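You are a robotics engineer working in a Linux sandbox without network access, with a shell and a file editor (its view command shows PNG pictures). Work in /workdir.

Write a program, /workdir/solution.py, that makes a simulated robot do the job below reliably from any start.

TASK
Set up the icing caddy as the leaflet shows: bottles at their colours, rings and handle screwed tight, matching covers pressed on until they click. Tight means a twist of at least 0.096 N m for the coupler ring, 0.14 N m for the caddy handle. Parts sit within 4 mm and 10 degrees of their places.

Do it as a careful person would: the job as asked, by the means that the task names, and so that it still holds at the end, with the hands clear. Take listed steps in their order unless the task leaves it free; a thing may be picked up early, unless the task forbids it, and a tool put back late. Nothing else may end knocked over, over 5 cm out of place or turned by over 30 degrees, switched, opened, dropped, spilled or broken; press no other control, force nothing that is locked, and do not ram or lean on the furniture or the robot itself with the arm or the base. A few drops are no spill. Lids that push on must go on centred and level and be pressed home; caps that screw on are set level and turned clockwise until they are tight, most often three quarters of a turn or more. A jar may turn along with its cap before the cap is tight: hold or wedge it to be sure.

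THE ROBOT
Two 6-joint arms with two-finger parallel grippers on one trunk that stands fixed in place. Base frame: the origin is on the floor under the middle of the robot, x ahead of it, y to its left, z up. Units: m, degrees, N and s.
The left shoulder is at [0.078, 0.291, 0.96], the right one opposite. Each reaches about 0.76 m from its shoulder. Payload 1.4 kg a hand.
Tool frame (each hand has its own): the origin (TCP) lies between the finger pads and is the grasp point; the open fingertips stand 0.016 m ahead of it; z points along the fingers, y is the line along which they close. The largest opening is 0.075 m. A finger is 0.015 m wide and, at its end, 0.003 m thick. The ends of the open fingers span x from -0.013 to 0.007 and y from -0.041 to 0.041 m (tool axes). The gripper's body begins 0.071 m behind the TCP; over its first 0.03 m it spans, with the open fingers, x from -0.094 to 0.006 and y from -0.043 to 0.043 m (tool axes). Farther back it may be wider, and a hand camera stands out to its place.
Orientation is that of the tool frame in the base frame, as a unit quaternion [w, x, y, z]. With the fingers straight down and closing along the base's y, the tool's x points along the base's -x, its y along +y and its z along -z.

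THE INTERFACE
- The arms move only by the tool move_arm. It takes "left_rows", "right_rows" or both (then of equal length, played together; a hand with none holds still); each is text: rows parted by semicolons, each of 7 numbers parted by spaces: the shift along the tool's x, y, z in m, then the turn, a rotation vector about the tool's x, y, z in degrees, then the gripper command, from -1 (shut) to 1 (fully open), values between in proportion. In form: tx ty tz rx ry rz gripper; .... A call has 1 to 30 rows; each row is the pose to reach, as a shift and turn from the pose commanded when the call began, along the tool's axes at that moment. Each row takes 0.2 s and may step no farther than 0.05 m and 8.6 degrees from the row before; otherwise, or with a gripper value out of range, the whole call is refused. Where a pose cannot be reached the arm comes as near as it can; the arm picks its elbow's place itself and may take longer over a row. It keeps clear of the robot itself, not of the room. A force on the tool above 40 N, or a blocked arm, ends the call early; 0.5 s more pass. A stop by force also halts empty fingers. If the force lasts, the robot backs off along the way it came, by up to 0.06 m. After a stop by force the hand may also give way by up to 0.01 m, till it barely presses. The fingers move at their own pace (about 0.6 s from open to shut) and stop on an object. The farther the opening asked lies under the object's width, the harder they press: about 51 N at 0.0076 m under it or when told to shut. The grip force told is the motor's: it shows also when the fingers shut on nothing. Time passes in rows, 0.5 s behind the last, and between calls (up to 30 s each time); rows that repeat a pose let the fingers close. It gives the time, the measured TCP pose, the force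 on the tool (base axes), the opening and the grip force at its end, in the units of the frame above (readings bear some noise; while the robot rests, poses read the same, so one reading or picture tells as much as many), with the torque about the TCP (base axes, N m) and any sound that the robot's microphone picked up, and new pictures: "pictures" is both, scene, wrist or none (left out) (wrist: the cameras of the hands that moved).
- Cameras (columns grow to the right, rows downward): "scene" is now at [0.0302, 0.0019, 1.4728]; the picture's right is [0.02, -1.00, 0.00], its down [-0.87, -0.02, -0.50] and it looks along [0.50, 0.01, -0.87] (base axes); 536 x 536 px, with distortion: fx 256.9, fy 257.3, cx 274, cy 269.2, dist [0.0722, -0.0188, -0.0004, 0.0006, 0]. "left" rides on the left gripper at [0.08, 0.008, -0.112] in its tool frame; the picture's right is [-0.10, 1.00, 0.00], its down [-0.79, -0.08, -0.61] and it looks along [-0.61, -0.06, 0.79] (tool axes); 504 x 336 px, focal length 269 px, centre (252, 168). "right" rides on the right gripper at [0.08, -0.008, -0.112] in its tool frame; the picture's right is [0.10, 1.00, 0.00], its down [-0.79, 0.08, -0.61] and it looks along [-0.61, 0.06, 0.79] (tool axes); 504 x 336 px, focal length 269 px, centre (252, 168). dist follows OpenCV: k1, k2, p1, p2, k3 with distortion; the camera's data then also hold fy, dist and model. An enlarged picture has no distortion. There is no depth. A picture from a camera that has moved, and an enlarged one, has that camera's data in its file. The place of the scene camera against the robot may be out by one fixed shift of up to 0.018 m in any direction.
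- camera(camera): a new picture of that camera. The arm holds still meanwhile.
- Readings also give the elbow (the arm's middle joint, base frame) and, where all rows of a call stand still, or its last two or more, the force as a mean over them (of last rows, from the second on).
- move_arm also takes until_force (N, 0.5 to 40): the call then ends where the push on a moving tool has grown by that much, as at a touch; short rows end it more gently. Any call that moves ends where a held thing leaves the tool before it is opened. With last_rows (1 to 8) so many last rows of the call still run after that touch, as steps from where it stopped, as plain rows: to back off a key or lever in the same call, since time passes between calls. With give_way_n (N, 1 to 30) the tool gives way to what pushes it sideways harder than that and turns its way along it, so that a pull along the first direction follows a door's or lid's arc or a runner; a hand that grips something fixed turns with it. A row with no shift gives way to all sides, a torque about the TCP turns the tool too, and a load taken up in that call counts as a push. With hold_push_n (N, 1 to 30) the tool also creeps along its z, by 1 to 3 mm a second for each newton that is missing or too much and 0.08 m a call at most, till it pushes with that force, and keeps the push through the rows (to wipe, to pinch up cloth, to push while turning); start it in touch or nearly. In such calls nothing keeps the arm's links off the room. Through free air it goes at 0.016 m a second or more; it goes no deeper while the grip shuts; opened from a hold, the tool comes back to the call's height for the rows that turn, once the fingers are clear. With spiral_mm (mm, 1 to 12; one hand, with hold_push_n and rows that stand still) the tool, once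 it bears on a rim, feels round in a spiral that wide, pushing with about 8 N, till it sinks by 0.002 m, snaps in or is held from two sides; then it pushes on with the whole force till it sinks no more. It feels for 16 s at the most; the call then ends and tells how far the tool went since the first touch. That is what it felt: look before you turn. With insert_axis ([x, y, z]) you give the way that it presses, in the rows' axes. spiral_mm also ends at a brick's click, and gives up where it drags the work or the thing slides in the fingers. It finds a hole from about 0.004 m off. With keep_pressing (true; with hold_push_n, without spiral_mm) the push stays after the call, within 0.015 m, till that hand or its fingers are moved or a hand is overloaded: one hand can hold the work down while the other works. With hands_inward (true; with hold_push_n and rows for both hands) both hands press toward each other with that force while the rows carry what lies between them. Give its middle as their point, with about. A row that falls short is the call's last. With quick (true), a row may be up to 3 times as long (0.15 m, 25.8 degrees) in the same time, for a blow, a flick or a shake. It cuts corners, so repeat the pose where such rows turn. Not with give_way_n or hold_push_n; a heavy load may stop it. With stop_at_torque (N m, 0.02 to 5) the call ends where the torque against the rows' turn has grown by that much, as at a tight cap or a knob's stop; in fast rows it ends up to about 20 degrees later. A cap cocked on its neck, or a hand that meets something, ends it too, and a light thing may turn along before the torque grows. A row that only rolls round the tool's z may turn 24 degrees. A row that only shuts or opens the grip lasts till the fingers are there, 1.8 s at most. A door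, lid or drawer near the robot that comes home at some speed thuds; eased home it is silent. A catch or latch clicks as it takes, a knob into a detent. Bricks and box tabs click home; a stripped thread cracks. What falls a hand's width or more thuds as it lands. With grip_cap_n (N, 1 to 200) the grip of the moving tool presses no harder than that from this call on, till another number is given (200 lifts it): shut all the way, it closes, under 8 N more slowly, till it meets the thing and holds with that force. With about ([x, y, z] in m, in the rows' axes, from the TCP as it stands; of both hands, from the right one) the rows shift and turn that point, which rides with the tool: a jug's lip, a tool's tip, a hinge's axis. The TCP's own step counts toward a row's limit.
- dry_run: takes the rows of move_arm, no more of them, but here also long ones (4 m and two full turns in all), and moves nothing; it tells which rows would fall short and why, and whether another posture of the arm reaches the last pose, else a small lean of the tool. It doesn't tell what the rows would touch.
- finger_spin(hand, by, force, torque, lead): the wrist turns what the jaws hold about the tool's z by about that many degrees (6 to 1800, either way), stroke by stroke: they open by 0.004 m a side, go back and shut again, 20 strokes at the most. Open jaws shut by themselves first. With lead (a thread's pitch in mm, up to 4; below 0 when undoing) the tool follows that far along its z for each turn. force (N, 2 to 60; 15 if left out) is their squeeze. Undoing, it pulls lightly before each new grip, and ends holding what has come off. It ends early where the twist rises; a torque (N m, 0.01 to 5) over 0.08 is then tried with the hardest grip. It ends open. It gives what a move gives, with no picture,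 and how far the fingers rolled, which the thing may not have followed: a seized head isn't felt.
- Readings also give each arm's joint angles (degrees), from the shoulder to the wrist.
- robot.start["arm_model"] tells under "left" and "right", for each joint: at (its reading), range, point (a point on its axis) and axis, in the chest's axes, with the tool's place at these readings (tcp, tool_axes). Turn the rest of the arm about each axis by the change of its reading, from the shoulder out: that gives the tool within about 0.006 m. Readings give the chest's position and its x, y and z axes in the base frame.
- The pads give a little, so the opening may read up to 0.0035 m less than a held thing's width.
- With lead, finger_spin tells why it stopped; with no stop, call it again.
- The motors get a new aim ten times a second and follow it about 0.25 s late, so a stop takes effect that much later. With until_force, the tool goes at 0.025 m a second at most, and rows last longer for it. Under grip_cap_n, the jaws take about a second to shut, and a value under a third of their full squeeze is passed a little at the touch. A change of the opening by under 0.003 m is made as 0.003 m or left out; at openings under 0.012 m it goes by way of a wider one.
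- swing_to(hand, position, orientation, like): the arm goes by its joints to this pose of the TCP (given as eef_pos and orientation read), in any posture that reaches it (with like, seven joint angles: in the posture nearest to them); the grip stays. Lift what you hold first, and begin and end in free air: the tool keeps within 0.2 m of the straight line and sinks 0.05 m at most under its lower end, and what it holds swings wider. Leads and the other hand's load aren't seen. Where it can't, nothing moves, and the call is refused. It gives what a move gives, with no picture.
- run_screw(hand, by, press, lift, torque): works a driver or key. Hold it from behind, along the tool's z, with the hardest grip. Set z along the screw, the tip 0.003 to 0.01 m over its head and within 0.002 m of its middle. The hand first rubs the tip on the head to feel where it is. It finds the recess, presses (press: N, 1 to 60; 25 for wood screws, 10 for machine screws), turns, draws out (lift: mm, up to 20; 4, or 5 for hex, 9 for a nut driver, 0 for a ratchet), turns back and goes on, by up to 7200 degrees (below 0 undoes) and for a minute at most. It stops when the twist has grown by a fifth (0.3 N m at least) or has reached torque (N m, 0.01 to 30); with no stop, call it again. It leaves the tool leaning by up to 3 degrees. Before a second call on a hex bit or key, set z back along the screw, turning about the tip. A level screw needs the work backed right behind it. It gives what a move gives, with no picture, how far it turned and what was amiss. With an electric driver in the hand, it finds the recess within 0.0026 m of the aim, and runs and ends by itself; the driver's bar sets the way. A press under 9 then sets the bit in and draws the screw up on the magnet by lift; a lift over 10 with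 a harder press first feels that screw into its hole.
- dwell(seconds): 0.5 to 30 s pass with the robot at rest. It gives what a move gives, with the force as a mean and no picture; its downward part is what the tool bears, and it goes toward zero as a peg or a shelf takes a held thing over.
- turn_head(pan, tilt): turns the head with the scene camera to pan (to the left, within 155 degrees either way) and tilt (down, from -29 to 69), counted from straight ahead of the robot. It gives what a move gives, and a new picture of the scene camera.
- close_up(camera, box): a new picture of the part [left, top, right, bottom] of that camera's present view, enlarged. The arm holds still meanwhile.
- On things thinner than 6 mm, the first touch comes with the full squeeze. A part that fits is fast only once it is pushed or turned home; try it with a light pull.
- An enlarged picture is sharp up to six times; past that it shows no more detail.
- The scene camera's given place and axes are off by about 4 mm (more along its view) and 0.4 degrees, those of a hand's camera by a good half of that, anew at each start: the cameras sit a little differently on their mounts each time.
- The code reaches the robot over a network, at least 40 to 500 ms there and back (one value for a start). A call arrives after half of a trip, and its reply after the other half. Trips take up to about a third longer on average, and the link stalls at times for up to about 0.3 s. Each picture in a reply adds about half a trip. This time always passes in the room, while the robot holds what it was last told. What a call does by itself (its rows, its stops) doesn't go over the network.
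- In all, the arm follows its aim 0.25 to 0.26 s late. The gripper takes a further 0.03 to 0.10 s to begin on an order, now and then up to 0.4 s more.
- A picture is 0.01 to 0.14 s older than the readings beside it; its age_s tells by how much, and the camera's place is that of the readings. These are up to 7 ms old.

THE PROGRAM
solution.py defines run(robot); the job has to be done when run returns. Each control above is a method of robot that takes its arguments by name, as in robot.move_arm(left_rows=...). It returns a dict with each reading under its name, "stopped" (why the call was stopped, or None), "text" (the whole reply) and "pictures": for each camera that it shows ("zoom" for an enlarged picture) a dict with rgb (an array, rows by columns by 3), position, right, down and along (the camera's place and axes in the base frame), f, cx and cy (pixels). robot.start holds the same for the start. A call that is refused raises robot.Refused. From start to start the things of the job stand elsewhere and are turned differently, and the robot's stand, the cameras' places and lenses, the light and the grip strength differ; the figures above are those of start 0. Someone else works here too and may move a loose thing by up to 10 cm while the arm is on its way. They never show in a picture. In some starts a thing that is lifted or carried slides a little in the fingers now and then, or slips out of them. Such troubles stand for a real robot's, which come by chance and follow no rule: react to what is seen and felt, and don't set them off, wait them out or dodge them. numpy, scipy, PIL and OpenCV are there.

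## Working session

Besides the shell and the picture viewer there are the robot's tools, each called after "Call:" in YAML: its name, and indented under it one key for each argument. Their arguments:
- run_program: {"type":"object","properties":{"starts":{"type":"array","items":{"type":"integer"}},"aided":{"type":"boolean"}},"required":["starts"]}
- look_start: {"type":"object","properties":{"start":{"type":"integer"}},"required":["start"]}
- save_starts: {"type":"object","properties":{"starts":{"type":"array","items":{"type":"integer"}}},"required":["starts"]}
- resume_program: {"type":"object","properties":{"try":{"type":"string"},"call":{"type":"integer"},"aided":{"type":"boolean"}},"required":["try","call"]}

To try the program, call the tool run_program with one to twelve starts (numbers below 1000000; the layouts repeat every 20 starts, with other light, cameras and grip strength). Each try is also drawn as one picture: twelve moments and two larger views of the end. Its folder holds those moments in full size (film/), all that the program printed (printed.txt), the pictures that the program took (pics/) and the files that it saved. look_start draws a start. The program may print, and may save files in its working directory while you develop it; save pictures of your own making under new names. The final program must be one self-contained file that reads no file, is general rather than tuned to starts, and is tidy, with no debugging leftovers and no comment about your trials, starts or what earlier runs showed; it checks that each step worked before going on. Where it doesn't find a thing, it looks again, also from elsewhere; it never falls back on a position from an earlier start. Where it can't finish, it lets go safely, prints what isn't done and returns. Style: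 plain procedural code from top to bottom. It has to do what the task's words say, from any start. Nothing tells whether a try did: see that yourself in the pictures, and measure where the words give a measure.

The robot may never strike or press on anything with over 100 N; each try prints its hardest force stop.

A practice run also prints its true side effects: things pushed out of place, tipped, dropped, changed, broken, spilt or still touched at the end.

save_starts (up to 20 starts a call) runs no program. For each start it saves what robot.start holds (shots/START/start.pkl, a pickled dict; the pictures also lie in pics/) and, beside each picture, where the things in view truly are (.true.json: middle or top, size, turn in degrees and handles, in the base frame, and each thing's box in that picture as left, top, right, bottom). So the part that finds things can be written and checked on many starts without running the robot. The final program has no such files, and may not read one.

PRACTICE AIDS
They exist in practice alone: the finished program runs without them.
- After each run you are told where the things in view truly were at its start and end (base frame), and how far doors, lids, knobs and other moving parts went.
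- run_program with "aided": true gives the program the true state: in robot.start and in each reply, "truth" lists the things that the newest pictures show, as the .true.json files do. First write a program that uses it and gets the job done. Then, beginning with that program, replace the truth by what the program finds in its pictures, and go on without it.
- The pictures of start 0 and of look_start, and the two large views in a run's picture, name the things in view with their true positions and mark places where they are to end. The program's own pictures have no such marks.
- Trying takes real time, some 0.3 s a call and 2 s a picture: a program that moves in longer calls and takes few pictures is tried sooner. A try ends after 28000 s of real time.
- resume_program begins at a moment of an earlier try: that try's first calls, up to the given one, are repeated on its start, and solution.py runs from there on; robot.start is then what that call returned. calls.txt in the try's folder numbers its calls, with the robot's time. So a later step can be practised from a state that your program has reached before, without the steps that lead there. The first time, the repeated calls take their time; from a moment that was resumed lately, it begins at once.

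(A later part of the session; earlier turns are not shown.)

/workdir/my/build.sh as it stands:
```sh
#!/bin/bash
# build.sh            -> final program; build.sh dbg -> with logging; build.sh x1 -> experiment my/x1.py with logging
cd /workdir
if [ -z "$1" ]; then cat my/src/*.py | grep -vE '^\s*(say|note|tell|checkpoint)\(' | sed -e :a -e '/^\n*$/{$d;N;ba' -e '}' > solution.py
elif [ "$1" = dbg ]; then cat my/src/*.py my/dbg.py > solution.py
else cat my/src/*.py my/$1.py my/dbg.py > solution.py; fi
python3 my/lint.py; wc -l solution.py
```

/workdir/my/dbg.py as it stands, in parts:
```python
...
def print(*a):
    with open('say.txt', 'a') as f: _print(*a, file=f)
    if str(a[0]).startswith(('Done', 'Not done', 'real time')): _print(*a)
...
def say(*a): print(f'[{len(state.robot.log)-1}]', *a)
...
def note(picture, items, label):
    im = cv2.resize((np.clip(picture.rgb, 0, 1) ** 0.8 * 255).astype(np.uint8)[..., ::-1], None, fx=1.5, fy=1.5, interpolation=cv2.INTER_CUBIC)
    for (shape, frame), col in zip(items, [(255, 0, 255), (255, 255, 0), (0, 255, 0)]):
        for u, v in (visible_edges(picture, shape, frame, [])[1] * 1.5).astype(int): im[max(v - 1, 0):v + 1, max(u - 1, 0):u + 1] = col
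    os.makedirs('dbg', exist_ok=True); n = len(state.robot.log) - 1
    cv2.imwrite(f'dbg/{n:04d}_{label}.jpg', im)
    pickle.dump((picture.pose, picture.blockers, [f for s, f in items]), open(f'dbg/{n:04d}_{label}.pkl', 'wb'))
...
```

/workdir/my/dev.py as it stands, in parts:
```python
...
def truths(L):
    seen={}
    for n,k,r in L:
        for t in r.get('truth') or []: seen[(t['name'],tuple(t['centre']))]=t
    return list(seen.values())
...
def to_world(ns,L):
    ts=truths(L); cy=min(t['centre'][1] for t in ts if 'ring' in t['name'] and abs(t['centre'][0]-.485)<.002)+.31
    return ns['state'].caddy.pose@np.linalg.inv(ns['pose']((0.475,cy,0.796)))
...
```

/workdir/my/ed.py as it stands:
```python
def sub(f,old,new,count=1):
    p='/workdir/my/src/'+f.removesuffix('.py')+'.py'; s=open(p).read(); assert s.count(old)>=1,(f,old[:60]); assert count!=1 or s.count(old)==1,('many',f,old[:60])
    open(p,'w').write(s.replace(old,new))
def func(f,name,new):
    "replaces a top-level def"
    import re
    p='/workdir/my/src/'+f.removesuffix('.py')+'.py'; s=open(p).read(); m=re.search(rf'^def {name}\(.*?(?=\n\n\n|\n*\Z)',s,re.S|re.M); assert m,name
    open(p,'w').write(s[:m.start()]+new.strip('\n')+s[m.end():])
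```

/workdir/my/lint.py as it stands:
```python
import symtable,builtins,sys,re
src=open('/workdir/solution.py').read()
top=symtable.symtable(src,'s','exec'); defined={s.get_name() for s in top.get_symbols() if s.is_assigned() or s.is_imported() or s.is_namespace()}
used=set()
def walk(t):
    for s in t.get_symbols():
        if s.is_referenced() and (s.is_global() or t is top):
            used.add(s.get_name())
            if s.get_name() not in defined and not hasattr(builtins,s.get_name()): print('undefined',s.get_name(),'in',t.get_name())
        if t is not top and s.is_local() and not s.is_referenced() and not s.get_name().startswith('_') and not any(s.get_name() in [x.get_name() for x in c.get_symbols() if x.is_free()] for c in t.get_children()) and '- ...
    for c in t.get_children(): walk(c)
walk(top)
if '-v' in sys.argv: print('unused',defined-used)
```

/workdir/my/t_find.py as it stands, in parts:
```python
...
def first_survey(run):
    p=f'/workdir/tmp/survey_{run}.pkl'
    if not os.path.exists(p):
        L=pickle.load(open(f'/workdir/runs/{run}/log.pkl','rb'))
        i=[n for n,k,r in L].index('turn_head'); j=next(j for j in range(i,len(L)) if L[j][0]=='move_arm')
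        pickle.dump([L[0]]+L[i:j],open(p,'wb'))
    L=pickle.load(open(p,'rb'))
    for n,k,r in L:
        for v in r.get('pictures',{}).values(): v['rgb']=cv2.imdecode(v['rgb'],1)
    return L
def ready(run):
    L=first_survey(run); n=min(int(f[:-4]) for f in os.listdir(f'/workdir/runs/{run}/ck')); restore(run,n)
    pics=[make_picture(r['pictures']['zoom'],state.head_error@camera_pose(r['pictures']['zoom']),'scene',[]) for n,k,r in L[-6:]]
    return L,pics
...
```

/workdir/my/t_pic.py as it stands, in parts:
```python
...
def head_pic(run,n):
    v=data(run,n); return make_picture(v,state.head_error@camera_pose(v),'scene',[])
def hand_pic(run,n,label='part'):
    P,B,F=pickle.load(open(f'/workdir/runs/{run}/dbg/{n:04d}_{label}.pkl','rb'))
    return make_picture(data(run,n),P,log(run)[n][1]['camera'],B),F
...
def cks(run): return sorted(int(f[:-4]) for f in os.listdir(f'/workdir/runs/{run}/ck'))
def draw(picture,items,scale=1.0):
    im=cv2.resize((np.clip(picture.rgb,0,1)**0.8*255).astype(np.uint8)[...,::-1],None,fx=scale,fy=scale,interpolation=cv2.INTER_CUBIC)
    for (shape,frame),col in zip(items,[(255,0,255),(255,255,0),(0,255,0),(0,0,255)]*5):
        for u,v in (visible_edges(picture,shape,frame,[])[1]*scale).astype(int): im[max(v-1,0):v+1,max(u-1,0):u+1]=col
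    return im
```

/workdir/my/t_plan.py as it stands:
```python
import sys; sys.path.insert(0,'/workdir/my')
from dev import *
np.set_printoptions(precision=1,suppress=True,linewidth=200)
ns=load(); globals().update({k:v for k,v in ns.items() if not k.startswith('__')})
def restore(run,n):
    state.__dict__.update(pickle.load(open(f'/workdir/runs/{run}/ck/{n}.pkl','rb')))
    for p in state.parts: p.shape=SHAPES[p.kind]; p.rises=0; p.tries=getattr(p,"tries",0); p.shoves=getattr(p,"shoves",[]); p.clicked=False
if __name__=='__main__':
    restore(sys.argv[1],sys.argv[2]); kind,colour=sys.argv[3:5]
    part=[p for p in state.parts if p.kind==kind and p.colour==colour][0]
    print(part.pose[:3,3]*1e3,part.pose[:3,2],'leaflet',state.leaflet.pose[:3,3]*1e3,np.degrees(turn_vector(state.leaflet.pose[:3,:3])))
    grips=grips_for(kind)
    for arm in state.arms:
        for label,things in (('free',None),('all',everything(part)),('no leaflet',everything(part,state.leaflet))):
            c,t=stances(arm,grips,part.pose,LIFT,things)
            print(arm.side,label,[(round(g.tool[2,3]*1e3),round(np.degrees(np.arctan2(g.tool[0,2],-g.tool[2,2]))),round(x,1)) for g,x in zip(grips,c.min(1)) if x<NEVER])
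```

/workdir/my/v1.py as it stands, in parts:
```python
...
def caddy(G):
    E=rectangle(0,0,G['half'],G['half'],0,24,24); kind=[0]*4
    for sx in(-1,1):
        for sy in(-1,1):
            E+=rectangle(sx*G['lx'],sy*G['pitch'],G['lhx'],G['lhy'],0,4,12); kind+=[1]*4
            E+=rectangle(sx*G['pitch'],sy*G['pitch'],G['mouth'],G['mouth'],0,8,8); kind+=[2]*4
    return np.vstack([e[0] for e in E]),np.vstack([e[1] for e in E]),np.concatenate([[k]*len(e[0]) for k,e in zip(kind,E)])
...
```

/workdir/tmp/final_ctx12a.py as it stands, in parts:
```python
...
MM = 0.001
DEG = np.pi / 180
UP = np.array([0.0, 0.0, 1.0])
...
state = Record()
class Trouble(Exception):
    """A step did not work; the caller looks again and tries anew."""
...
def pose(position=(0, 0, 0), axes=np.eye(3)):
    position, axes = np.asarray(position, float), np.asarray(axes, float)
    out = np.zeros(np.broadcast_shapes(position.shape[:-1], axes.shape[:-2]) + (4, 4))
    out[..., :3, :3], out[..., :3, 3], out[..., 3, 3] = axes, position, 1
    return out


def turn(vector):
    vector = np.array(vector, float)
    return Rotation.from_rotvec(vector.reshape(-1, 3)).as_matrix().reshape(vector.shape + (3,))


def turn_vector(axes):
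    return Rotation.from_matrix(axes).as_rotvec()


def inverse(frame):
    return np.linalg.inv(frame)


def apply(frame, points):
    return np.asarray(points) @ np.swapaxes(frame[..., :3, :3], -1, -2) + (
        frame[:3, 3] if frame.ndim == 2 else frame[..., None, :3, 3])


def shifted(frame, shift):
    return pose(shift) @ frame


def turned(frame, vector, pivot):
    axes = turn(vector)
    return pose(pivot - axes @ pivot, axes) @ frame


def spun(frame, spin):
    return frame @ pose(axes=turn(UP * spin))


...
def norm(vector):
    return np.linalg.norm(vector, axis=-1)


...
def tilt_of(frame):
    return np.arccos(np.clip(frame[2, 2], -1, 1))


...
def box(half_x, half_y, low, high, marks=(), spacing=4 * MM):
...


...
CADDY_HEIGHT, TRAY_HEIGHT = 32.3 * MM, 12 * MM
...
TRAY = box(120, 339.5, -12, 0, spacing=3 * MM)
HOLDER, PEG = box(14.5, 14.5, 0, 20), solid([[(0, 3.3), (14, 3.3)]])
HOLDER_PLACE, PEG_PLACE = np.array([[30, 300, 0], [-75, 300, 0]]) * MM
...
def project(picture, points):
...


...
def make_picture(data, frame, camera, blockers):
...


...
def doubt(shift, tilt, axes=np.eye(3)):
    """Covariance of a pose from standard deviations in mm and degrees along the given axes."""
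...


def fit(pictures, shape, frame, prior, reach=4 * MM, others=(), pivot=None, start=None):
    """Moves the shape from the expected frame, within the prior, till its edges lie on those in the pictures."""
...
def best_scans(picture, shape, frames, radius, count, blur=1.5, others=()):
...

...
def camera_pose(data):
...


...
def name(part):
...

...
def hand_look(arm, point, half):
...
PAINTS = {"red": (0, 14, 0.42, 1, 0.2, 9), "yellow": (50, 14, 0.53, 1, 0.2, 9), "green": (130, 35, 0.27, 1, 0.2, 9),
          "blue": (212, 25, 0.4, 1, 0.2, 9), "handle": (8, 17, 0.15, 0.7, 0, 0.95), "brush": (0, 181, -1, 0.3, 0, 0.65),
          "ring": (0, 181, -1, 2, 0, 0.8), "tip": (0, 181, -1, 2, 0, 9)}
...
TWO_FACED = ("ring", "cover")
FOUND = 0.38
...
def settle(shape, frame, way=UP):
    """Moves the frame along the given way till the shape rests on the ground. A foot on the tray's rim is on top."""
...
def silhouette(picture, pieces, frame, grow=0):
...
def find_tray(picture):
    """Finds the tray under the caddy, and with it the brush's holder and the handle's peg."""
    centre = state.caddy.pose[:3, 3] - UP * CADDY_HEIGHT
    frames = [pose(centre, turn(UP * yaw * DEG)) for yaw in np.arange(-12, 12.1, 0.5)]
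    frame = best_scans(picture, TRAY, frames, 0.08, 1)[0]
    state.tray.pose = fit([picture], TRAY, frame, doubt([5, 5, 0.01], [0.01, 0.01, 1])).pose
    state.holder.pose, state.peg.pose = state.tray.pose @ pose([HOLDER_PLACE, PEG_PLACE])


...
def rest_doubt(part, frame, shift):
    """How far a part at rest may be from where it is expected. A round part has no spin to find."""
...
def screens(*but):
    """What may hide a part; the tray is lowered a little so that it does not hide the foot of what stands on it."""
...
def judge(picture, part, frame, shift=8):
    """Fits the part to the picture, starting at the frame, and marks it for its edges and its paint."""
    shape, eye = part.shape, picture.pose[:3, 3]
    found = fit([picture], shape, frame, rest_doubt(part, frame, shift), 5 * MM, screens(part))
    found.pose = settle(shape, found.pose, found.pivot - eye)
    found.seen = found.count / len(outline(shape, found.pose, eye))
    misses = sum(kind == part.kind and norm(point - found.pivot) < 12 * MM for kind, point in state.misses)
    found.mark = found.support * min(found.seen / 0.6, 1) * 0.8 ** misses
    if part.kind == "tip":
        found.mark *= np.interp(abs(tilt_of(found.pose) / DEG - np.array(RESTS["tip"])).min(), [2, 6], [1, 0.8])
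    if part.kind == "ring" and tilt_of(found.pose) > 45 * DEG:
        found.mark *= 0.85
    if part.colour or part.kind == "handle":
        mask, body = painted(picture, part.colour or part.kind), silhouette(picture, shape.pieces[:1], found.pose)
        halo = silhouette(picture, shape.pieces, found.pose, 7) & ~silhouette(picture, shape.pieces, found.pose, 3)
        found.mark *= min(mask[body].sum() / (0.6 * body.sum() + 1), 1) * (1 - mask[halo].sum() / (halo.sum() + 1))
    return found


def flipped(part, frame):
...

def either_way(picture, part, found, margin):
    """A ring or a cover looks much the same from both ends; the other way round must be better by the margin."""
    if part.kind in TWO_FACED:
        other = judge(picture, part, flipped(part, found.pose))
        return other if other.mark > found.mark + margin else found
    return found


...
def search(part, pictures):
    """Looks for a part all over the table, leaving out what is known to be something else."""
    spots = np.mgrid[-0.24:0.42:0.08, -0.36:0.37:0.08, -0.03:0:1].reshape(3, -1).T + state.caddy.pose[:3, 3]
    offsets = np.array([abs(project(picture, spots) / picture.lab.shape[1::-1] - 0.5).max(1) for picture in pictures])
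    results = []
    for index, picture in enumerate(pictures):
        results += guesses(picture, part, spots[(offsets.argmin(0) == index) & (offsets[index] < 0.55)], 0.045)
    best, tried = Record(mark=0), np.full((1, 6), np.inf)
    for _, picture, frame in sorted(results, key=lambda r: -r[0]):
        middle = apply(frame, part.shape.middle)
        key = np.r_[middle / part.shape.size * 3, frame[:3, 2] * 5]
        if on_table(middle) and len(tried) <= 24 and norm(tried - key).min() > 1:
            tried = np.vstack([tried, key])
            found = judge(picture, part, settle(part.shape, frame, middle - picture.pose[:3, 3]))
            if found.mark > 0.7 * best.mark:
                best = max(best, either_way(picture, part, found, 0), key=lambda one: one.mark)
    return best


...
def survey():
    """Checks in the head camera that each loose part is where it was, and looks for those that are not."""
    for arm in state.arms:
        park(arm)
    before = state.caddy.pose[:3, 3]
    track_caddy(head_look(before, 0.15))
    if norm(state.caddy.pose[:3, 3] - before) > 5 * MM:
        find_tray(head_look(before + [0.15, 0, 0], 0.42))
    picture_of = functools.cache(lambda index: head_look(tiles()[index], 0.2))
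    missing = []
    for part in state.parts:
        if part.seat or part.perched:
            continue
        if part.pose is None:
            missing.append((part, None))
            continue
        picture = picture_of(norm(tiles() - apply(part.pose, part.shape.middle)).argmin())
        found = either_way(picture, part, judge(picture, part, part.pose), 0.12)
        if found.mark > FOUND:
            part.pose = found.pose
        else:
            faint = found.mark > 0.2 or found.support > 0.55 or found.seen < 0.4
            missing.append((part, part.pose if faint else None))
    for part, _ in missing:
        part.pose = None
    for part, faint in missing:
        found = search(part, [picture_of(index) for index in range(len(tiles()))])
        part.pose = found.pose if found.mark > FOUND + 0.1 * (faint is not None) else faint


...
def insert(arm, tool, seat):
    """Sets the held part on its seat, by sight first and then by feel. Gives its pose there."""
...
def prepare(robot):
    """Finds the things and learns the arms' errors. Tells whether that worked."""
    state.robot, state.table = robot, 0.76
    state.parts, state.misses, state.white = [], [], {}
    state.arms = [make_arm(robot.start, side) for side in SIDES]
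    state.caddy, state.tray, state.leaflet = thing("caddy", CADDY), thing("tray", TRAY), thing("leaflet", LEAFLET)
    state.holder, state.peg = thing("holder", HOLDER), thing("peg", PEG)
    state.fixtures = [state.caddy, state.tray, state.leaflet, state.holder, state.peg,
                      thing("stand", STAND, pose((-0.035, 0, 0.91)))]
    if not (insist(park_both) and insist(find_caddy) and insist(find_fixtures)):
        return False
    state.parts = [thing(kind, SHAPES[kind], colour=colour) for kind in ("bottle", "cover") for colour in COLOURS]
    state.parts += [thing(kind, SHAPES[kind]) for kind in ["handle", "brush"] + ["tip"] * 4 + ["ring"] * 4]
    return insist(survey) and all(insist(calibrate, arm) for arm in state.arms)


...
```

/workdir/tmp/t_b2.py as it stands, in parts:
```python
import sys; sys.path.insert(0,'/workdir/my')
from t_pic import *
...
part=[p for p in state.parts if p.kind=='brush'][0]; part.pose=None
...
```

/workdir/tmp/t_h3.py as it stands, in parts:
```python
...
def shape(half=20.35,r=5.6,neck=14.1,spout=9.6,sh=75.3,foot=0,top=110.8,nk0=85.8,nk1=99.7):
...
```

View /workdir/tmp/m.png

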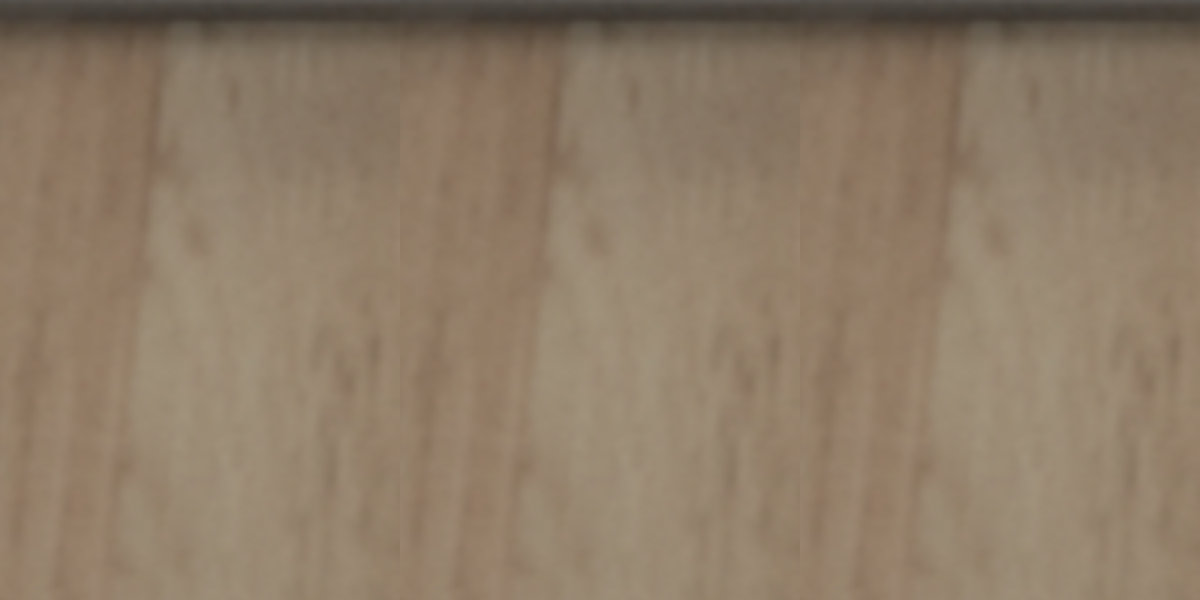

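```bash
cd /workdir && cat > tmp/e8.py <<'EOF'
import sys; sys.path.insert(0,'/workdir/my')
from ed import *
sub('h_find','''    found.pose = settle(shape, found.pose, found.pivot - eye)
''','''    found.pose = settle(shape, found.pose, found.pivot - eye)
    middle = apply(found.pose, shape.middle)
''')
sub('h_find','''    misses = sum(kind == part.kind and norm(point - found.pivot) < 12 * MM for kind, point in state.misses)
''','''    misses = sum(kind == part.kind and norm(point - middle) < 12 * MM for kind, point in state.misses[-6:])
''')
sub('h_find','''    if part.colour or part.kind == "handle":
''','''    if part.colour or part.kind in ("handle", "brush"):
''')
func('h_find','either_way','''
def lookalikes(part, frame):
    """Poses that look much like the given one: end for end, on an edge instead of a side, or a little aside."""
    if part.kind in TWO_FACED:
        return [flipped(part, frame)]
    if part.kind == "brush":
        aside = 3 * MM * np.cross(UP, frame[:3, 2])
        return [state.holder.pose] + [shifted(frame, sign * aside) for sign in (1, -1) if aside.any()]
    return [spun(frame, 45 * DEG)] if part.kind == "bottle" and tilt_of(frame) > 30 * DEG else []


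def best_rival(picture, part, found, margin):
    """The fit as found, unless a lookalike is better by the margin."""
    rivals = [judge(picture, part, frame) for frame in lookalikes(part, found.pose)]
    return max([found] + rivals, key=lambda one: one.mark + margin * (one is found))
''')
sub('h_find','either_way(picture, part, found, 0)','best_rival(picture, part, found, 0)')
sub('h_find','either_way(picture, part, judge','best_rival(picture, part, judge')
EOF
python3 tmp/e8.py && my/build.sh dbg && python3 tmp/t_b2.py | tail -32 | sort -k13 -n | tail -5; cat > my/t_all.py <<'EOF'
# t_all.py ORDER RUNS : the first survey, offline, against the truth
import sys; sys.path.insert(0,'/workdir/my')
from t_find import *
ns['say']=lambda *a: None
order=sys.argv[1].split(',')
for run in sys.argv[2:]:
    L,pics=ready(run); T=truths(L); W=to_world(ns,L); out=[]; state.misses=[]
    for p in state.parts:
        if p.kind in order: p.pose=None
    for p in sorted((p for p in state.parts if p.kind in order),key=lambda p:order.index(p.kind)):
        f=search(p,pics)
        if f.mark==0: out.append(p.kind[:2]+' none'); continue
        mid=apply(inverse(W),apply(f.pose,p.shape.middle)); t=min((t for t in T if t['name'].endswith(p.kind)),key=lambda t:norm(mid-t['centre']),default=dict(centre=mid,tilt=np.degrees(tilt_of(f.pose))))
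        d=norm(mid-t['centre'])*1e3; bad=d>8 or abs(t['tilt']-np.degrees(tilt_of(f.pose)))>25
        out.append(f"{p.kind[:2]}{f.mark*100:.0f}"+(f" BAD({d:.0f}mm,{np.degrees(tilt_of(f.pose)):.0f}/{t['tilt']}@{mid[0]*1e3:.0f},{mid[1]*1e3:.0f})" if bad else ''))
        if f.mark>FOUND: p.pose=f.pose
    print(run[1:].replace('_start',':'),*out,flush=True)
EOF
ls tmp/survey_* | wc -l; (timeout 560 python3 my/t_all.py brush,ring,tip $(ls runs | grep -E '^030') > tmp/f30.txt 2>&1 &) ; timeout 540 python3 my/t_all.py brush,ring,tip $(ls runs | grep -E '^039|^031') > tmp/f31.txt 2>&1; cat tmp/f30.txt tmp/f31.txt | cut -c1-230
```

```text
undefined experiment in run
2181 solution.py
   [ 327. -141.  771.] [1.  0.2 0. ] -> [ 327. -141.  772.] 0.31 0.84 0.2
   [ 323. -153.  771.] [-0.9 -0.5  0. ] -> [ 322. -152.  773.] 0.25 0.86 0.12
   [ 325. -141.  771.] [-1.  -0.2  0. ] -> [ 322. -142.  773.] 0.37 0.88 0.37
   [ 328. -145.  771.] [-0.7 -0.7  0. ] -> [ 328. -144.  773.] 0.21 0.88 0.07
   [ 343. -141.  771.] [0.9 0.5 0. ] -> [ 341. -140.  773.] 0.24 0.81 0.1
36
30:1 br77 ri63 ri61 ri61 ri61 ti63 ti63 ti59 ti50
30:11 br63 ri64 ri62 ri62 ri61 ti60 ti59 ti59 ti55
30:13 br70 ri60 ri60 ri59 ri57 ti55 ti53 ti51 ti48
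30:16 br63 ri64 ri63 ri61 ri61 ti59 ti58 ti53 ti51
30:17 br67 ri62 ri62 ri62 ri59 ti57 ti54 ti51 ti42
30:19 br68 ri59 ri59 ri59 ri58 ti61 ti58 ti56 ti50
30:26 br72 ri63 ri63 ri62 ri65 ti64 ti62 ti60 ti49
30:27 br67 ri63 ri62 ri61 ri61 ti65 ti59 ti59 ti55
30:29 br74 ri65 ri61 ri59 ri61 ti60 ti59 ti57 ti56
30:34 br59 ri63 ri66 ri62 ri61 ti68 ti65 ti62 ti62
30:4 br71 ri61 ri60 ri59 ri59 ti62 ti57 ti55 ti50
30:5 br70 ri59 ri59 ri59 ri58 ti59 ti54 ti54 ti52
31:1 br74 ri64 ri62 ri59 ri61 ti60 ti59 ti59 ti51
31:16 br70 ri64 ri63 ri63 ri62 ti59 ti56 ti54 ti46
31:17 br66 ri63 ri61 ri60 ri59 ti54 ti53 ti47 ti40
31:22 br64 ri62 ri60 ri59 ri58 ti59 ti53 ti51 ti43
31:23 br76 ri63 ri61 ri62 ri59 ti64 ti60 ti58 ti55
31:28 br72 ri60 ri59 ri58 ri57 ti60 ti58 ti56 ti53
31:32 br72 ri63 ri63 ri60 ri59 ti59 ti55 ti49 ti47
31:34 br59 ri63 ri66 ri62 ri61 ti68 ti66 ti62 ti62
31:35 br57 ri60 ri60 ri60 ri57 ti53 ti52 ti42 ti42
31:38 br69 ri63 ri61 ri59 ri59 ti70 ti61 ti56 ti55
31:4 br70 ri61 ri60 ri59 ri59 ti62 ti60 ti57 ti53
31:5 br69 ri58 ri57 ri56 ri58 ti57 ti54 ti53 ti51
39:112 br73 ri59 ri59 ri59 ri58 ti54 ti51 ti50 ti41
39:114 br46 ri63 ri62 ri61 ri60 ti56 ti55 ti54 ti50
39:72 br55 BAD(15mm,0/0@543,287) ri58 ri58 ri56 ri57 ti52 ti50 ti47 ti39
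39:74 br63 ri60 ri60 ri56 ri58 ti62 ti60 ti57 ti52
39:92 br71 ri64 ri61 ri59 ri59 ti63 ti62 ti59 ti53
39:94 br73 ri63 ri62 ri62 ri59 ti64 ti60 ti60 ti62
```

```bash
cd /workdir && cat > tmp/t_b4.py <<'EOF'
import sys; sys.path.insert(0,'/workdir/my')
from t_find import *
from t_pic import draw
ims=[]
for run in ('039_start72','039_start114','039_start92','031_start35'):
    L,pics=ready(run); part=[p for p in state.parts if p.kind=='brush'][0]; part.pose=None; state.misses=[]
    W=to_world(ns,L); T=[t for t in truths(L) if t['name'].endswith('brush')]
    c=state.holder.pose[:3,3]; k=np.argmin([abs(project(p,c)/p.lab.shape[1::-1]-.5).max() for p in pics]); p=pics[k]
    f=search(part,pics); h=judge(p,part,state.holder.pose); h2=judge(p,part,state.holder.pose,2)
    print(run,apply(inverse(W),c)*1e3,T and T[0]['centre'],[(round(x.mark,2),round(x.support,2),(x.pose[:3,3]-c)*1e3) for x in (f,h,h2)])
    u,v=(project(p,c+UP*.04)*4).astype(int)
    ims.append(np.pad(draw(p,[(part.shape,f.pose),(HOLDER,state.holder.pose),(part.shape,h2.pose)],4),((300,300),(300,300),(0,0)))[v+100:v+500,u+120:u+480])
cv2.imwrite('/workdir/tmp/m.png',np.hstack(ims))
EOF
python3 tmp/t_b4.py
```

```text
039_start72 [524.9 282.  763.7] [0.53, 0.28, 0.82] [(np.float64(0.55), np.float64(0.55), array([18.3,  5.3, -0. ])), (np.float64(0.43), np.float64(0.44), array([ 1.7, -4.3,  0. ])), (np.float64(0.19), np.float64(0.23), array([-0. , -3.5, -0. ]))]
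039_start114 [530.1 230.  763.7] [0.53, 0.23, 0.82] [(np.float64(0.46), np.float64(0.65), array([1.7, 0.8, 0. ])), (np.float64(0.46), np.float64(0.65), array([1.7, 0.8, 0. ])), (np.float64(0.46), np.float64(0.65), array([1.5, 0.7, 0. ]))]
039_start92 [529.9 282.4 763.7] [0.53, 0.28, 0.82] [(np.float64(0.71), np.float64(0.71), array([ 2.2, -1. ,  0. ])), (np.float64(0.71), np.float64(0.71), array([ 2.2, -1. ,  0. ])), (np.float64(0.71), np.float64(0.71), array([ 2.1, -1.1,  0. ]))]
031_start35 [530.  283.5 763.7] [0.53, 0.28, 0.82] [(np.float64(0.57), np.float64(0.59), array([ 4.8, -0.7,  0. ])), (np.float64(0.57), np.float64(0.59), array([ 4.8, -0.7,  0. ])), (np.float64(0.67), np.float64(0.69), array([ 1.8, -2.3,  0. ]))]
```

View /workdir/tmp/m.png

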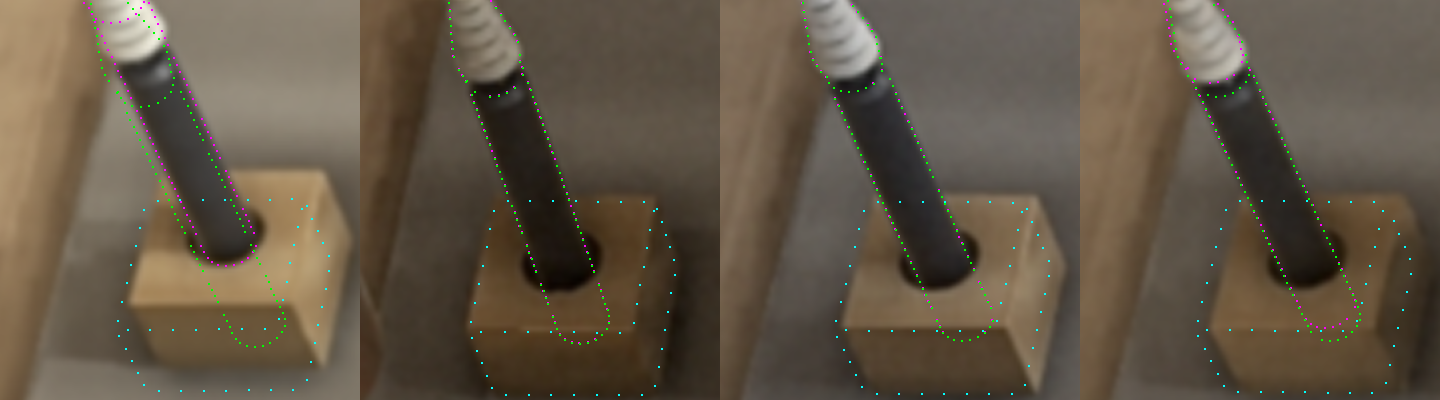

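```bash
cd /workdir && cat > tmp/t_b5.py <<'EOF'
import sys; sys.path.insert(0,'/workdir/my')
from t_find import *
import glob
for run in sorted(os.path.basename(p) for p in glob.glob('/workdir/runs/03[0135679]_*')):
    n=min(int(f[:-4]) for f in os.listdir(f'/workdir/runs/{run}/ck')); restore(run,n)
    rel=inverse(state.caddy.pose)@state.tray.pose; s=f'{run[1:].replace("_start",":")} {(rel[:2,3]*1e3).round(1)} {np.degrees(turn_vector(rel[:3,:3])[2]):.1f}'
    if os.path.exists(f'/workdir/tmp/survey_{run}.pkl'):
        L,pics=ready(run); part=[p for p in state.parts if p.kind=='brush'][0]; part.pose=None
        c=state.holder.pose[:3,3]; p=pics[np.argmin([abs(project(p,c)/p.lab.shape[1::-1]-.5).max() for p in pics])]
        h=judge(p,part,state.holder.pose); sh=part.shape
        body=silhouette(p,sh.pieces[:1],h.pose,-1)&~silhouette(p,HOLDER.pieces,state.holder.pose); halo=silhouette(p,sh.pieces,h.pose,7)&~silhouette(p,sh.pieces,h.pose,3)
        H,S,V=cv2.split(cv2.cvtColor(p.rgb/state.white['scene'],cv2.COLOR_RGB2HSV))
        s+=f' sup {h.support:.2f} mark {h.mark:.2f} body S {np.percentile(S[body],80):.2f} V {np.percentile(V[body],80):.2f} halo V {np.percentile(V[halo],15):.2f}'
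    print(s)
EOF
python3 tmp/t_b5.py
```

```text
30:1 [24.2  2.7] 0.3 sup 0.74 mark 0.74 body S 0.16 V 0.50 halo V 0.83
30:11 [25.4  2.1] 0.0 sup 0.66 mark 0.63 body S 0.13 V 0.52 halo V 0.69
30:13 [24.7  1.9] 0.1 sup 0.70 mark 0.70 body S 0.13 V 0.56 halo V 0.71
30:16 [25.3  4. ] 0.0 sup 0.64 mark 0.63 body S 0.11 V 0.71 halo V 0.81
30:17 [24.7  5. ] 0.1 sup 0.67 mark 0.67 body S 0.17 V 0.52 halo V 0.87
30:19 [25.   2.1] 0.1 sup 0.71 mark 0.68 body S 0.14 V 0.43 halo V 0.69
30:26 [25.3  1.9] 0.1 sup 0.73 mark 0.72 body S 0.13 V 0.44 halo V 0.70
30:27 [19.8  2.1] 0.0 sup 0.64 mark 0.64 body S 0.12 V 0.36 halo V 0.73
30:29 [24.7  2.8] 0.1 sup 0.74 mark 0.74 body S 0.10 V 0.44 halo V 0.79
30:34 [23.5  1.2] -0.5 sup 0.61 mark 0.59 body S 0.13 V 0.94 halo V 0.74
30:4 [24.9  0.3] 0.1 sup 0.72 mark 0.71 body S 0.12 V 0.49 halo V 0.73
30:5 [25.1  2.3] 0.1 sup 0.70 mark 0.70 body S 0.11 V 0.48 halo V 0.70
31:1 [25.   2.6] 0.0 sup 0.74 mark 0.74 body S 0.17 V 0.51 halo V 0.83
31:16 [25.3  3.4] 0.0 sup 0.71 mark 0.70 body S 0.12 V 0.47 halo V 0.76
31:17 [25.1  5.1] 0.0 sup 0.58 mark 0.58 body S 0.16 V 0.73 halo V 0.90
31:22 [23.3  1.2] 0.6 sup 0.64 mark 0.64 body S 0.14 V 0.40 halo V 0.69
31:23 [25.   2.2] 0.1 sup 0.76 mark 0.76 body S 0.14 V 0.45 halo V 0.79
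31:28 [24.5  2.9] 0.3 sup 0.72 mark 0.72 body S 0.11 V 0.50 halo V 0.71
31:32 [24.9  0.7] 0.1 sup 0.72 mark 0.72 body S 0.15 V 0.53 halo V 0.83
31:34 [23.5  1.2] -0.5 sup 0.62 mark 0.59 body S 0.13 V 0.91 halo V 0.74
31:35 [24.6  3.5] -0.1 sup 0.59 mark 0.57 body S 0.12 V 0.84 halo V 0.81
31:38 [23.4 -0.4] -0.5 sup 0.73 mark 0.69 body S 0.12 V 0.52 halo V 0.76
31:4 [24.7  1.5] 0.1 sup 0.70 mark 0.70 body S 0.11 V 0.49 halo V 0.73
31:5 [25.1  0.7] 0.0 sup 0.69 mark 0.69 body S 0.13 V 0.52 halo V 0.68
33:40 [24.6  2.2] 0.2
33:43 [24.8  0.9] 0.1
33:46 [25.1  1.4] -0.0
33:47 [24.5  2.3] -0.1
33:49 [20.   2.6] -0.1
33:50 [23.1  1.9] -0.6
33:51 [25.1  0.6] 0.1
33:53 [25.   2.2] -0.0
33:55 [27.7  2.9] -0.1
33:57 [25.   2.7] 0.0
33:58 [23.4 -0.2] -0.5
33:59 [19.9  1.7] 0.1
35:115 [25.  1.] -0.1
35:135 [24.1  3.3] -0.4
35:155 [23.9  0.5] -0.5
35:175 [23.5  2.7] -0.5
35:75 [21.3  2.9] -0.5
35:95 [24.7  3.6] -0.2
36:195 [24.8  3.5] -0.0
36:215 [19.7  3.3] -0.0
36:235 [23.6  3.4] -0.5
36:255 [23.4  4.2] -0.5
37:275 [24.8  2.3] -0.0
37:295 [24.6  4.3] -0.2
37:315 [23.6  3. ] 0.5
37:335 [24.   1.5] -0.5
39:112 [25.  -0.2] 0.0 sup 0.73 mark 0.73 body S 0.16 V 0.57 halo V 0.81
39:114 [25.   0.1] -0.0 sup 0.65 mark 0.46 body S 0.24 V 0.44 halo V 0.70
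39:72 [23.2  1.7] 0.6 sup 0.44 mark 0.43 body S 0.16 V 0.48 halo V 0.77
39:74 [25.1  0.8] 0.0 sup 0.68 mark 0.63 body S 0.15 V 0.44 halo V 0.74
39:92 [25.2  2.3] 0.1 sup 0.71 mark 0.71 body S 0.15 V 0.52 halo V 0.82
39:94 [23.3  0.5] -0.5 sup 0.73 mark 0.73 body S 0.11 V 0.52 halo V 0.74
```

```bash
cd /workdir && cat > tmp/e9.py <<'EOF'
import sys; sys.path.insert(0,'/workdir/my')
from ed import *
sub('h_find','''    state.tray.pose = fit([picture], TRAY, frame, doubt([5, 5, 0.01], [0.01, 0.01, 1])).pose
''','''    starts = [spun(shifted(frame, [x * MM, 0, 0]), yaw * DEG) for x in range(-6, 7, 2) for yaw in (-0.5, 0, 0.5)]
    fits = [fit([picture], TRAY, frame, doubt([5, 5, 0.01], [0.01, 0.01, 1]), 2 * MM, start=start) for start in starts]
    state.tray.pose = max(fits, key=lambda one: one.support).pose
''')
sub('h_find','"brush": (0, 181, -1, 0.3, 0, 0.65)','"brush": (0, 181, -1, 0.45, 0, 0.62)')
sub('k_job','''["handle", "brush"] + ["tip"] * 4 + ["ring"] * 4''','''["handle", "brush"] + ["ring"] * 4 + ["tip"] * 4''')
EOF
python3 tmp/e9.py; my/build.sh dbg; cat > tmp/t_b6.py <<'EOF'
import sys; sys.path.insert(0,'/workdir/my')
from t_find import *
import glob
ns['say']=lambda *a: None
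for run in sorted(os.path.basename(p)[7:-4] for p in glob.glob('/workdir/tmp/survey_03*')):
    L,pics=ready(run); v=L[-8][2]['pictures']['zoom']; box=L[-8][1]['box']
    wide=make_picture(v,state.head_error@camera_pose(v),'scene',[])
    old=inverse(state.caddy.pose)@state.tray.pose; find_tray(wide); rel=inverse(state.caddy.pose)@state.tray.pose
    part=[p for p in state.parts if p.kind=='brush'][0]; part.pose=None; state.misses=[]
    f=search(part,pics)
    print(run[1:].replace("_start",":"),box[2]-box[0],(old[:2,3]*1e3).round(1),(rel[:2,3]*1e3).round(1),f'{np.degrees(turn_vector(rel[:3,:3])[2]):.1f}',round(f.mark,2),(f.pose-state.holder.pose)[:2,3]*1e3)
EOF
python3 tmp/t_b6.py
```

```text
undefined experiment in run
2183 solution.py
30:1 228 [24.2  2.7] [24.9  3. ] 0.1 0.77 [ 2.8 -1.5]
30:11 207 [25.4  2.1] [25.5  5. ] 0.1 0.62 [ 4.8 -2.9]
30:13 214 [24.7  1.9] [24.9  2.8] 0.0 0.69 [ 2.2 -1.6]
30:16 245 [25.3  4. ] [25.3  4.2] 0.0 0.64 [ 5.  -1.4]
30:17 245 [24.7  5. ] [24.8  5.1] 0.0 0.61 [ 5.5 -1.2]
30:19 199 [25.   2.1] [25.1  2.3] 0.1 0.7 [ 2.1 -1.5]
30:26 226 [25.3  1.9] [25.3  1.9] 0.1 0.74 [ 1.9 -1. ]
30:27 231 [19.8  2.1] [24.9  2.6] 0.1 0.68 [ 2.3 -1.1]
30:29 233 [24.7  2.8] [24.9  3.5] 0.1 0.74 [ 2.5 -2.2]
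30:34 243 [23.5  1.2] [25.3  1.7] 0.0 0.68 [ 1.8 -0.7]
30:4 230 [24.9  0.3] [25.1  1.4] 0.0 0.71 [ 2.1 -0.1]
30:5 204 [25.1  2.3] [25.2  2.4] 0.1 0.7 [ 2.4 -1.5]
31:1 229 [25.   2.6] [25.1  2.6] 0.1 0.74 [ 2.  -1.1]
31:16 245 [25.3  3.4] [25.3  4.5] 0.0 0.6 [ 5.  -1.6]
31:17 244 [25.1  5.1] [25.1  5.3] 0.0 0.65 [ 5.1 -1.5]
31:22 190 [23.3  1.2] [25.2  2.7] 0.0 0.59 [ 1.7 -1.4]
31:23 192 [25.   2.2] [25.   2.3] 0.1 0.76 [ 2.5 -1.1]
31:28 208 [24.5  2.9] [24.9  3.3] 0.2 0.71 [ 2.7 -2.4]
31:32 199 [24.9  0.7] [24.9  1.7] 0.1 0.72 [ 2.2 -0.5]
31:34 243 [23.5  1.2] [25.3  1.7] 0.0 0.68 [ 1.8 -0.6]
31:35 212 [24.6  3.5] [24.7  3.7] 0.1 0.68 [ 2.3 -2.7]
31:38 192 [23.4 -0.4] [25.1 -4.6] 0.0 0.65 [0.2 5. ]
31:4 230 [24.7  1.5] [24.7  2.1] 0.1 0.69 [ 2.7 -0.9]
31:5 204 [25.1  0.7] [25.2  0.9] 0.0 0.7 [2.2 0.1]
39:112 244 [25.  -0.2] [25.  4.] 0.0 0.73 [ 1.8 -3. ]
39:114 221 [25.   0.1] [25.   0.8] -0.0 0.64 [1.7 0. ]
39:72 195 [23.2  1.7] [24.9  2.9] 0.0 0.73 [ 2.1 -2.1]
39:74 257 [25.1  0.8] [25.2  1.3] 0.0 0.67 [ 1.9 -0.4]
39:92 226 [25.2  2.3] [25.2  2.6] 0.1 0.64 [ 4.4 -0.1]
39:94 214 [23.3  0.5] [25.1  0.5] 0.0 0.74 [2.1 0.4]
```

```bash
cd /workdir && cat > tmp/e10.py <<'EOF'
import sys; sys.path.insert(0,'/workdir/my')
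from ed import *
func('h_find','find_tray','''
def find_tray(picture):
    """Finds the tray under the caddy, and with it the brush's holder and the handle's peg."""
    centre, prior = state.caddy.pose[:3, 3] - UP * CADDY_HEIGHT, doubt([5, 5, 0.01], [0.01, 0.01, 1])
    frames = [pose(centre, turn(UP * yaw * DEG)) for yaw in np.arange(-12, 12.1, 0.5)]
    frame = fit([picture], TRAY, best_scans(picture, TRAY, frames, 0.08, 1)[0], prior).pose
    starts = [spun(shifted(frame, [x * MM, 0, 0]), yaw * DEG) for x in range(-6, 7, 2) for yaw in (-0.5, 0, 0.5)]
    fits = [fit([picture], TRAY, frame, prior, 2 * MM, start=start) for start in starts]
    state.tray.pose = max(fits, key=lambda one: one.support).pose
    state.holder.pose, state.peg.pose = state.tray.pose @ pose([HOLDER_PLACE, PEG_PLACE])
''')
func('j_hand','sight_part','''
def lose(part):
    """Notes that a part is not where it seemed to be, so that it is looked for anew."""
    state.misses.append((part.kind, apply(part.pose, part.shape.middle)))
    part.pose, part.perched = part.pose if part.seat else None, False


def sight_part(arm, part):
    """Looks at a part with the hand camera. Gives its pose as this hand finds it."""
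    shape, others = part.shape, screens(part)
    picture = hand_look(arm, apply(part.pose, shape.middle), shape.size + 20 * MM)

    def best_fit(frames, radius):
        fits = [fit([picture], shape, frame, rest_doubt(part, frame, 3) + doubt([0, 0, 2], 0), 4 * MM, others,
                    start=start) for frame in frames
                for start in [frame] + best_scans(picture, shape, [frame], radius, 1, others=others)]
        return max(fits, key=lambda one: one.support)

    found = best_fit([part.pose], 12 * MM)
    note(picture, [(part.shape, found.pose)], "part")
    say("  part", name(part), round(found.support, 2), found.count, (found.pivot - apply(part.pose, part.shape.middle)) / MM, turn_vector(found.pose[:3, :3] @ part.pose[:3, :3].T) / DEG)
    if found.count < 20:
        raise Trouble(f"the {name(part)} is hidden from the hand's camera")
    if not part.seat:
        frames = lookalikes(part, found.pose) + [part.pose] * bool(found.support < 0.5)
        other = best_fit(frames, 25 * MM if found.support < 0.5 else 2 * MM) if frames else found
        say("  rival", round(other.support, 2), (other.pivot - found.pivot) / MM)
        if other.support > max(found.support + 0.05, 0.5):
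            if other.pose[:3, :3].ravel() @ found.pose[:3, :3].ravel() < 2.8 or norm(other.pivot - found.pivot) > 8 * MM:
                part.pose = other.pose
                raise Trouble(f"the {name(part)} lies otherwise than it seemed")
            found = other
    if found.support < 0.42:
        lose(part)
        raise Trouble(f"the {name(part)} is not where it was")
    return found.pose
''')
EOF
python3 tmp/e10.py; my/build.sh dbg; cat > tmp/t_b7.py <<'EOF'
import sys; sys.path.insert(0,'/workdir/my')
from t_pic import *
ns['say']=lambda *a: print('    ',*a)
ims=[]
for run,n,nm in [('039_start72',87,'brush'),('039_start92',84,'brush'),('039_start74',303,'blue bottle'),('039_start74',367,'blue bottle'),('039_start114',269,'blue bottle'),('039_start94',208,'blue bottle')]:
    restore(run,max(c for c in cks(run) if c<n)); p,F=hand_pic(run,n); part=[q for q in state.parts if name(q)==nm][0]
    m=re.search(rf'\[{n}\]   part .*?\[(.*?)\] \[(.*?)\]',open(f'/workdir/runs/{run}/say.txt').read()); d,r=[np.array(x.split(),float) for x in m.groups()]
    mid=apply(F[0],part.shape.middle); part.pose=shifted(turned(F[0],-r*DEG,mid),-d*MM); old=part.pose
    ns['hand_look']=lambda *a: p; print(run,n)
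    try: fr=sight_part(None,part)
    except Trouble as e: print('    ',e); fr=part.pose
    ims.append(draw(p,[(part.shape,old)]+([(part.shape,fr)] if fr is not None else [])))
cv2.imwrite('/workdir/tmp/m.png',np.vstack([np.hstack(ims[:3]),np.hstack(ims[3:])]))
for run in ('039_start74','039_start94','039_start114'):
    restore(run,cks(run)[0]); part=[q for q in state.parts if name(q)=='blue bottle'][0]; part.pose=None
    f=search(part,[head_pic(run,n) for n in range(10,16)]); print(run,round(f.mark,2),round(f.support,2),apply(f.pose,part.shape.middle)*1e3,f.pose[2,:3].round(2))
EOF
python3 tmp/t_b7.py
```

```text
undefined experiment in run
2196 solution.py
039_start72 87
       part brush 0.37 99 [-4.  -3.4 -0.9] [-0. -0.  0.]
       rival 0.7 [-9.1 -5.2 -0.1]
     the brush lies otherwise than it seemed
039_start92 84
       part brush 0.45 105 [ -5.5 -12.    3.6] [-0.2  0.2  0. ]
       rival 0.71 [-6.8  4.7 -4.5]
     the brush lies otherwise than it seemed
039_start74 303
       part blue bottle 0.38 174 [-4.7 -4.4  0.9] [15.1  0.3  1.6]
       rival 0.42 [ 0.1 -1.1 -0.1]
     the blue bottle is not where it was
039_start74 367
       part blue bottle 0.42 211 [ 1.2 -3.9 -1. ] [ 3.   0.8 -0.4]
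       rival 0.45 [-4.1  3.2  2.2]
039_start114 269
       part blue bottle 0.19 204 [11.4 -7.   2.4] [ 1.  -0.1  1.3]
       rival 0.19 [-0.3 26.6 -0.3]
     the blue bottle is not where it was
039_start94 208
       part blue bottle 0.67 191 [-0.4  2.3  3.3] [-4.2  1.6  2.2]
       rival 0.46 [-0.1  0.  -0.9]
039_start74 0.59 0.59 [295.3 144.1 785.6] [-0.8  0.7  0.1]
039_start94 0.59 0.59 [276.5 132.2 779.1] [-0.8  0.7  0. ]
039_start114 0.55 0.55 [276.3 128.2 786.2] [-0.8  0.6 -0. ]
```

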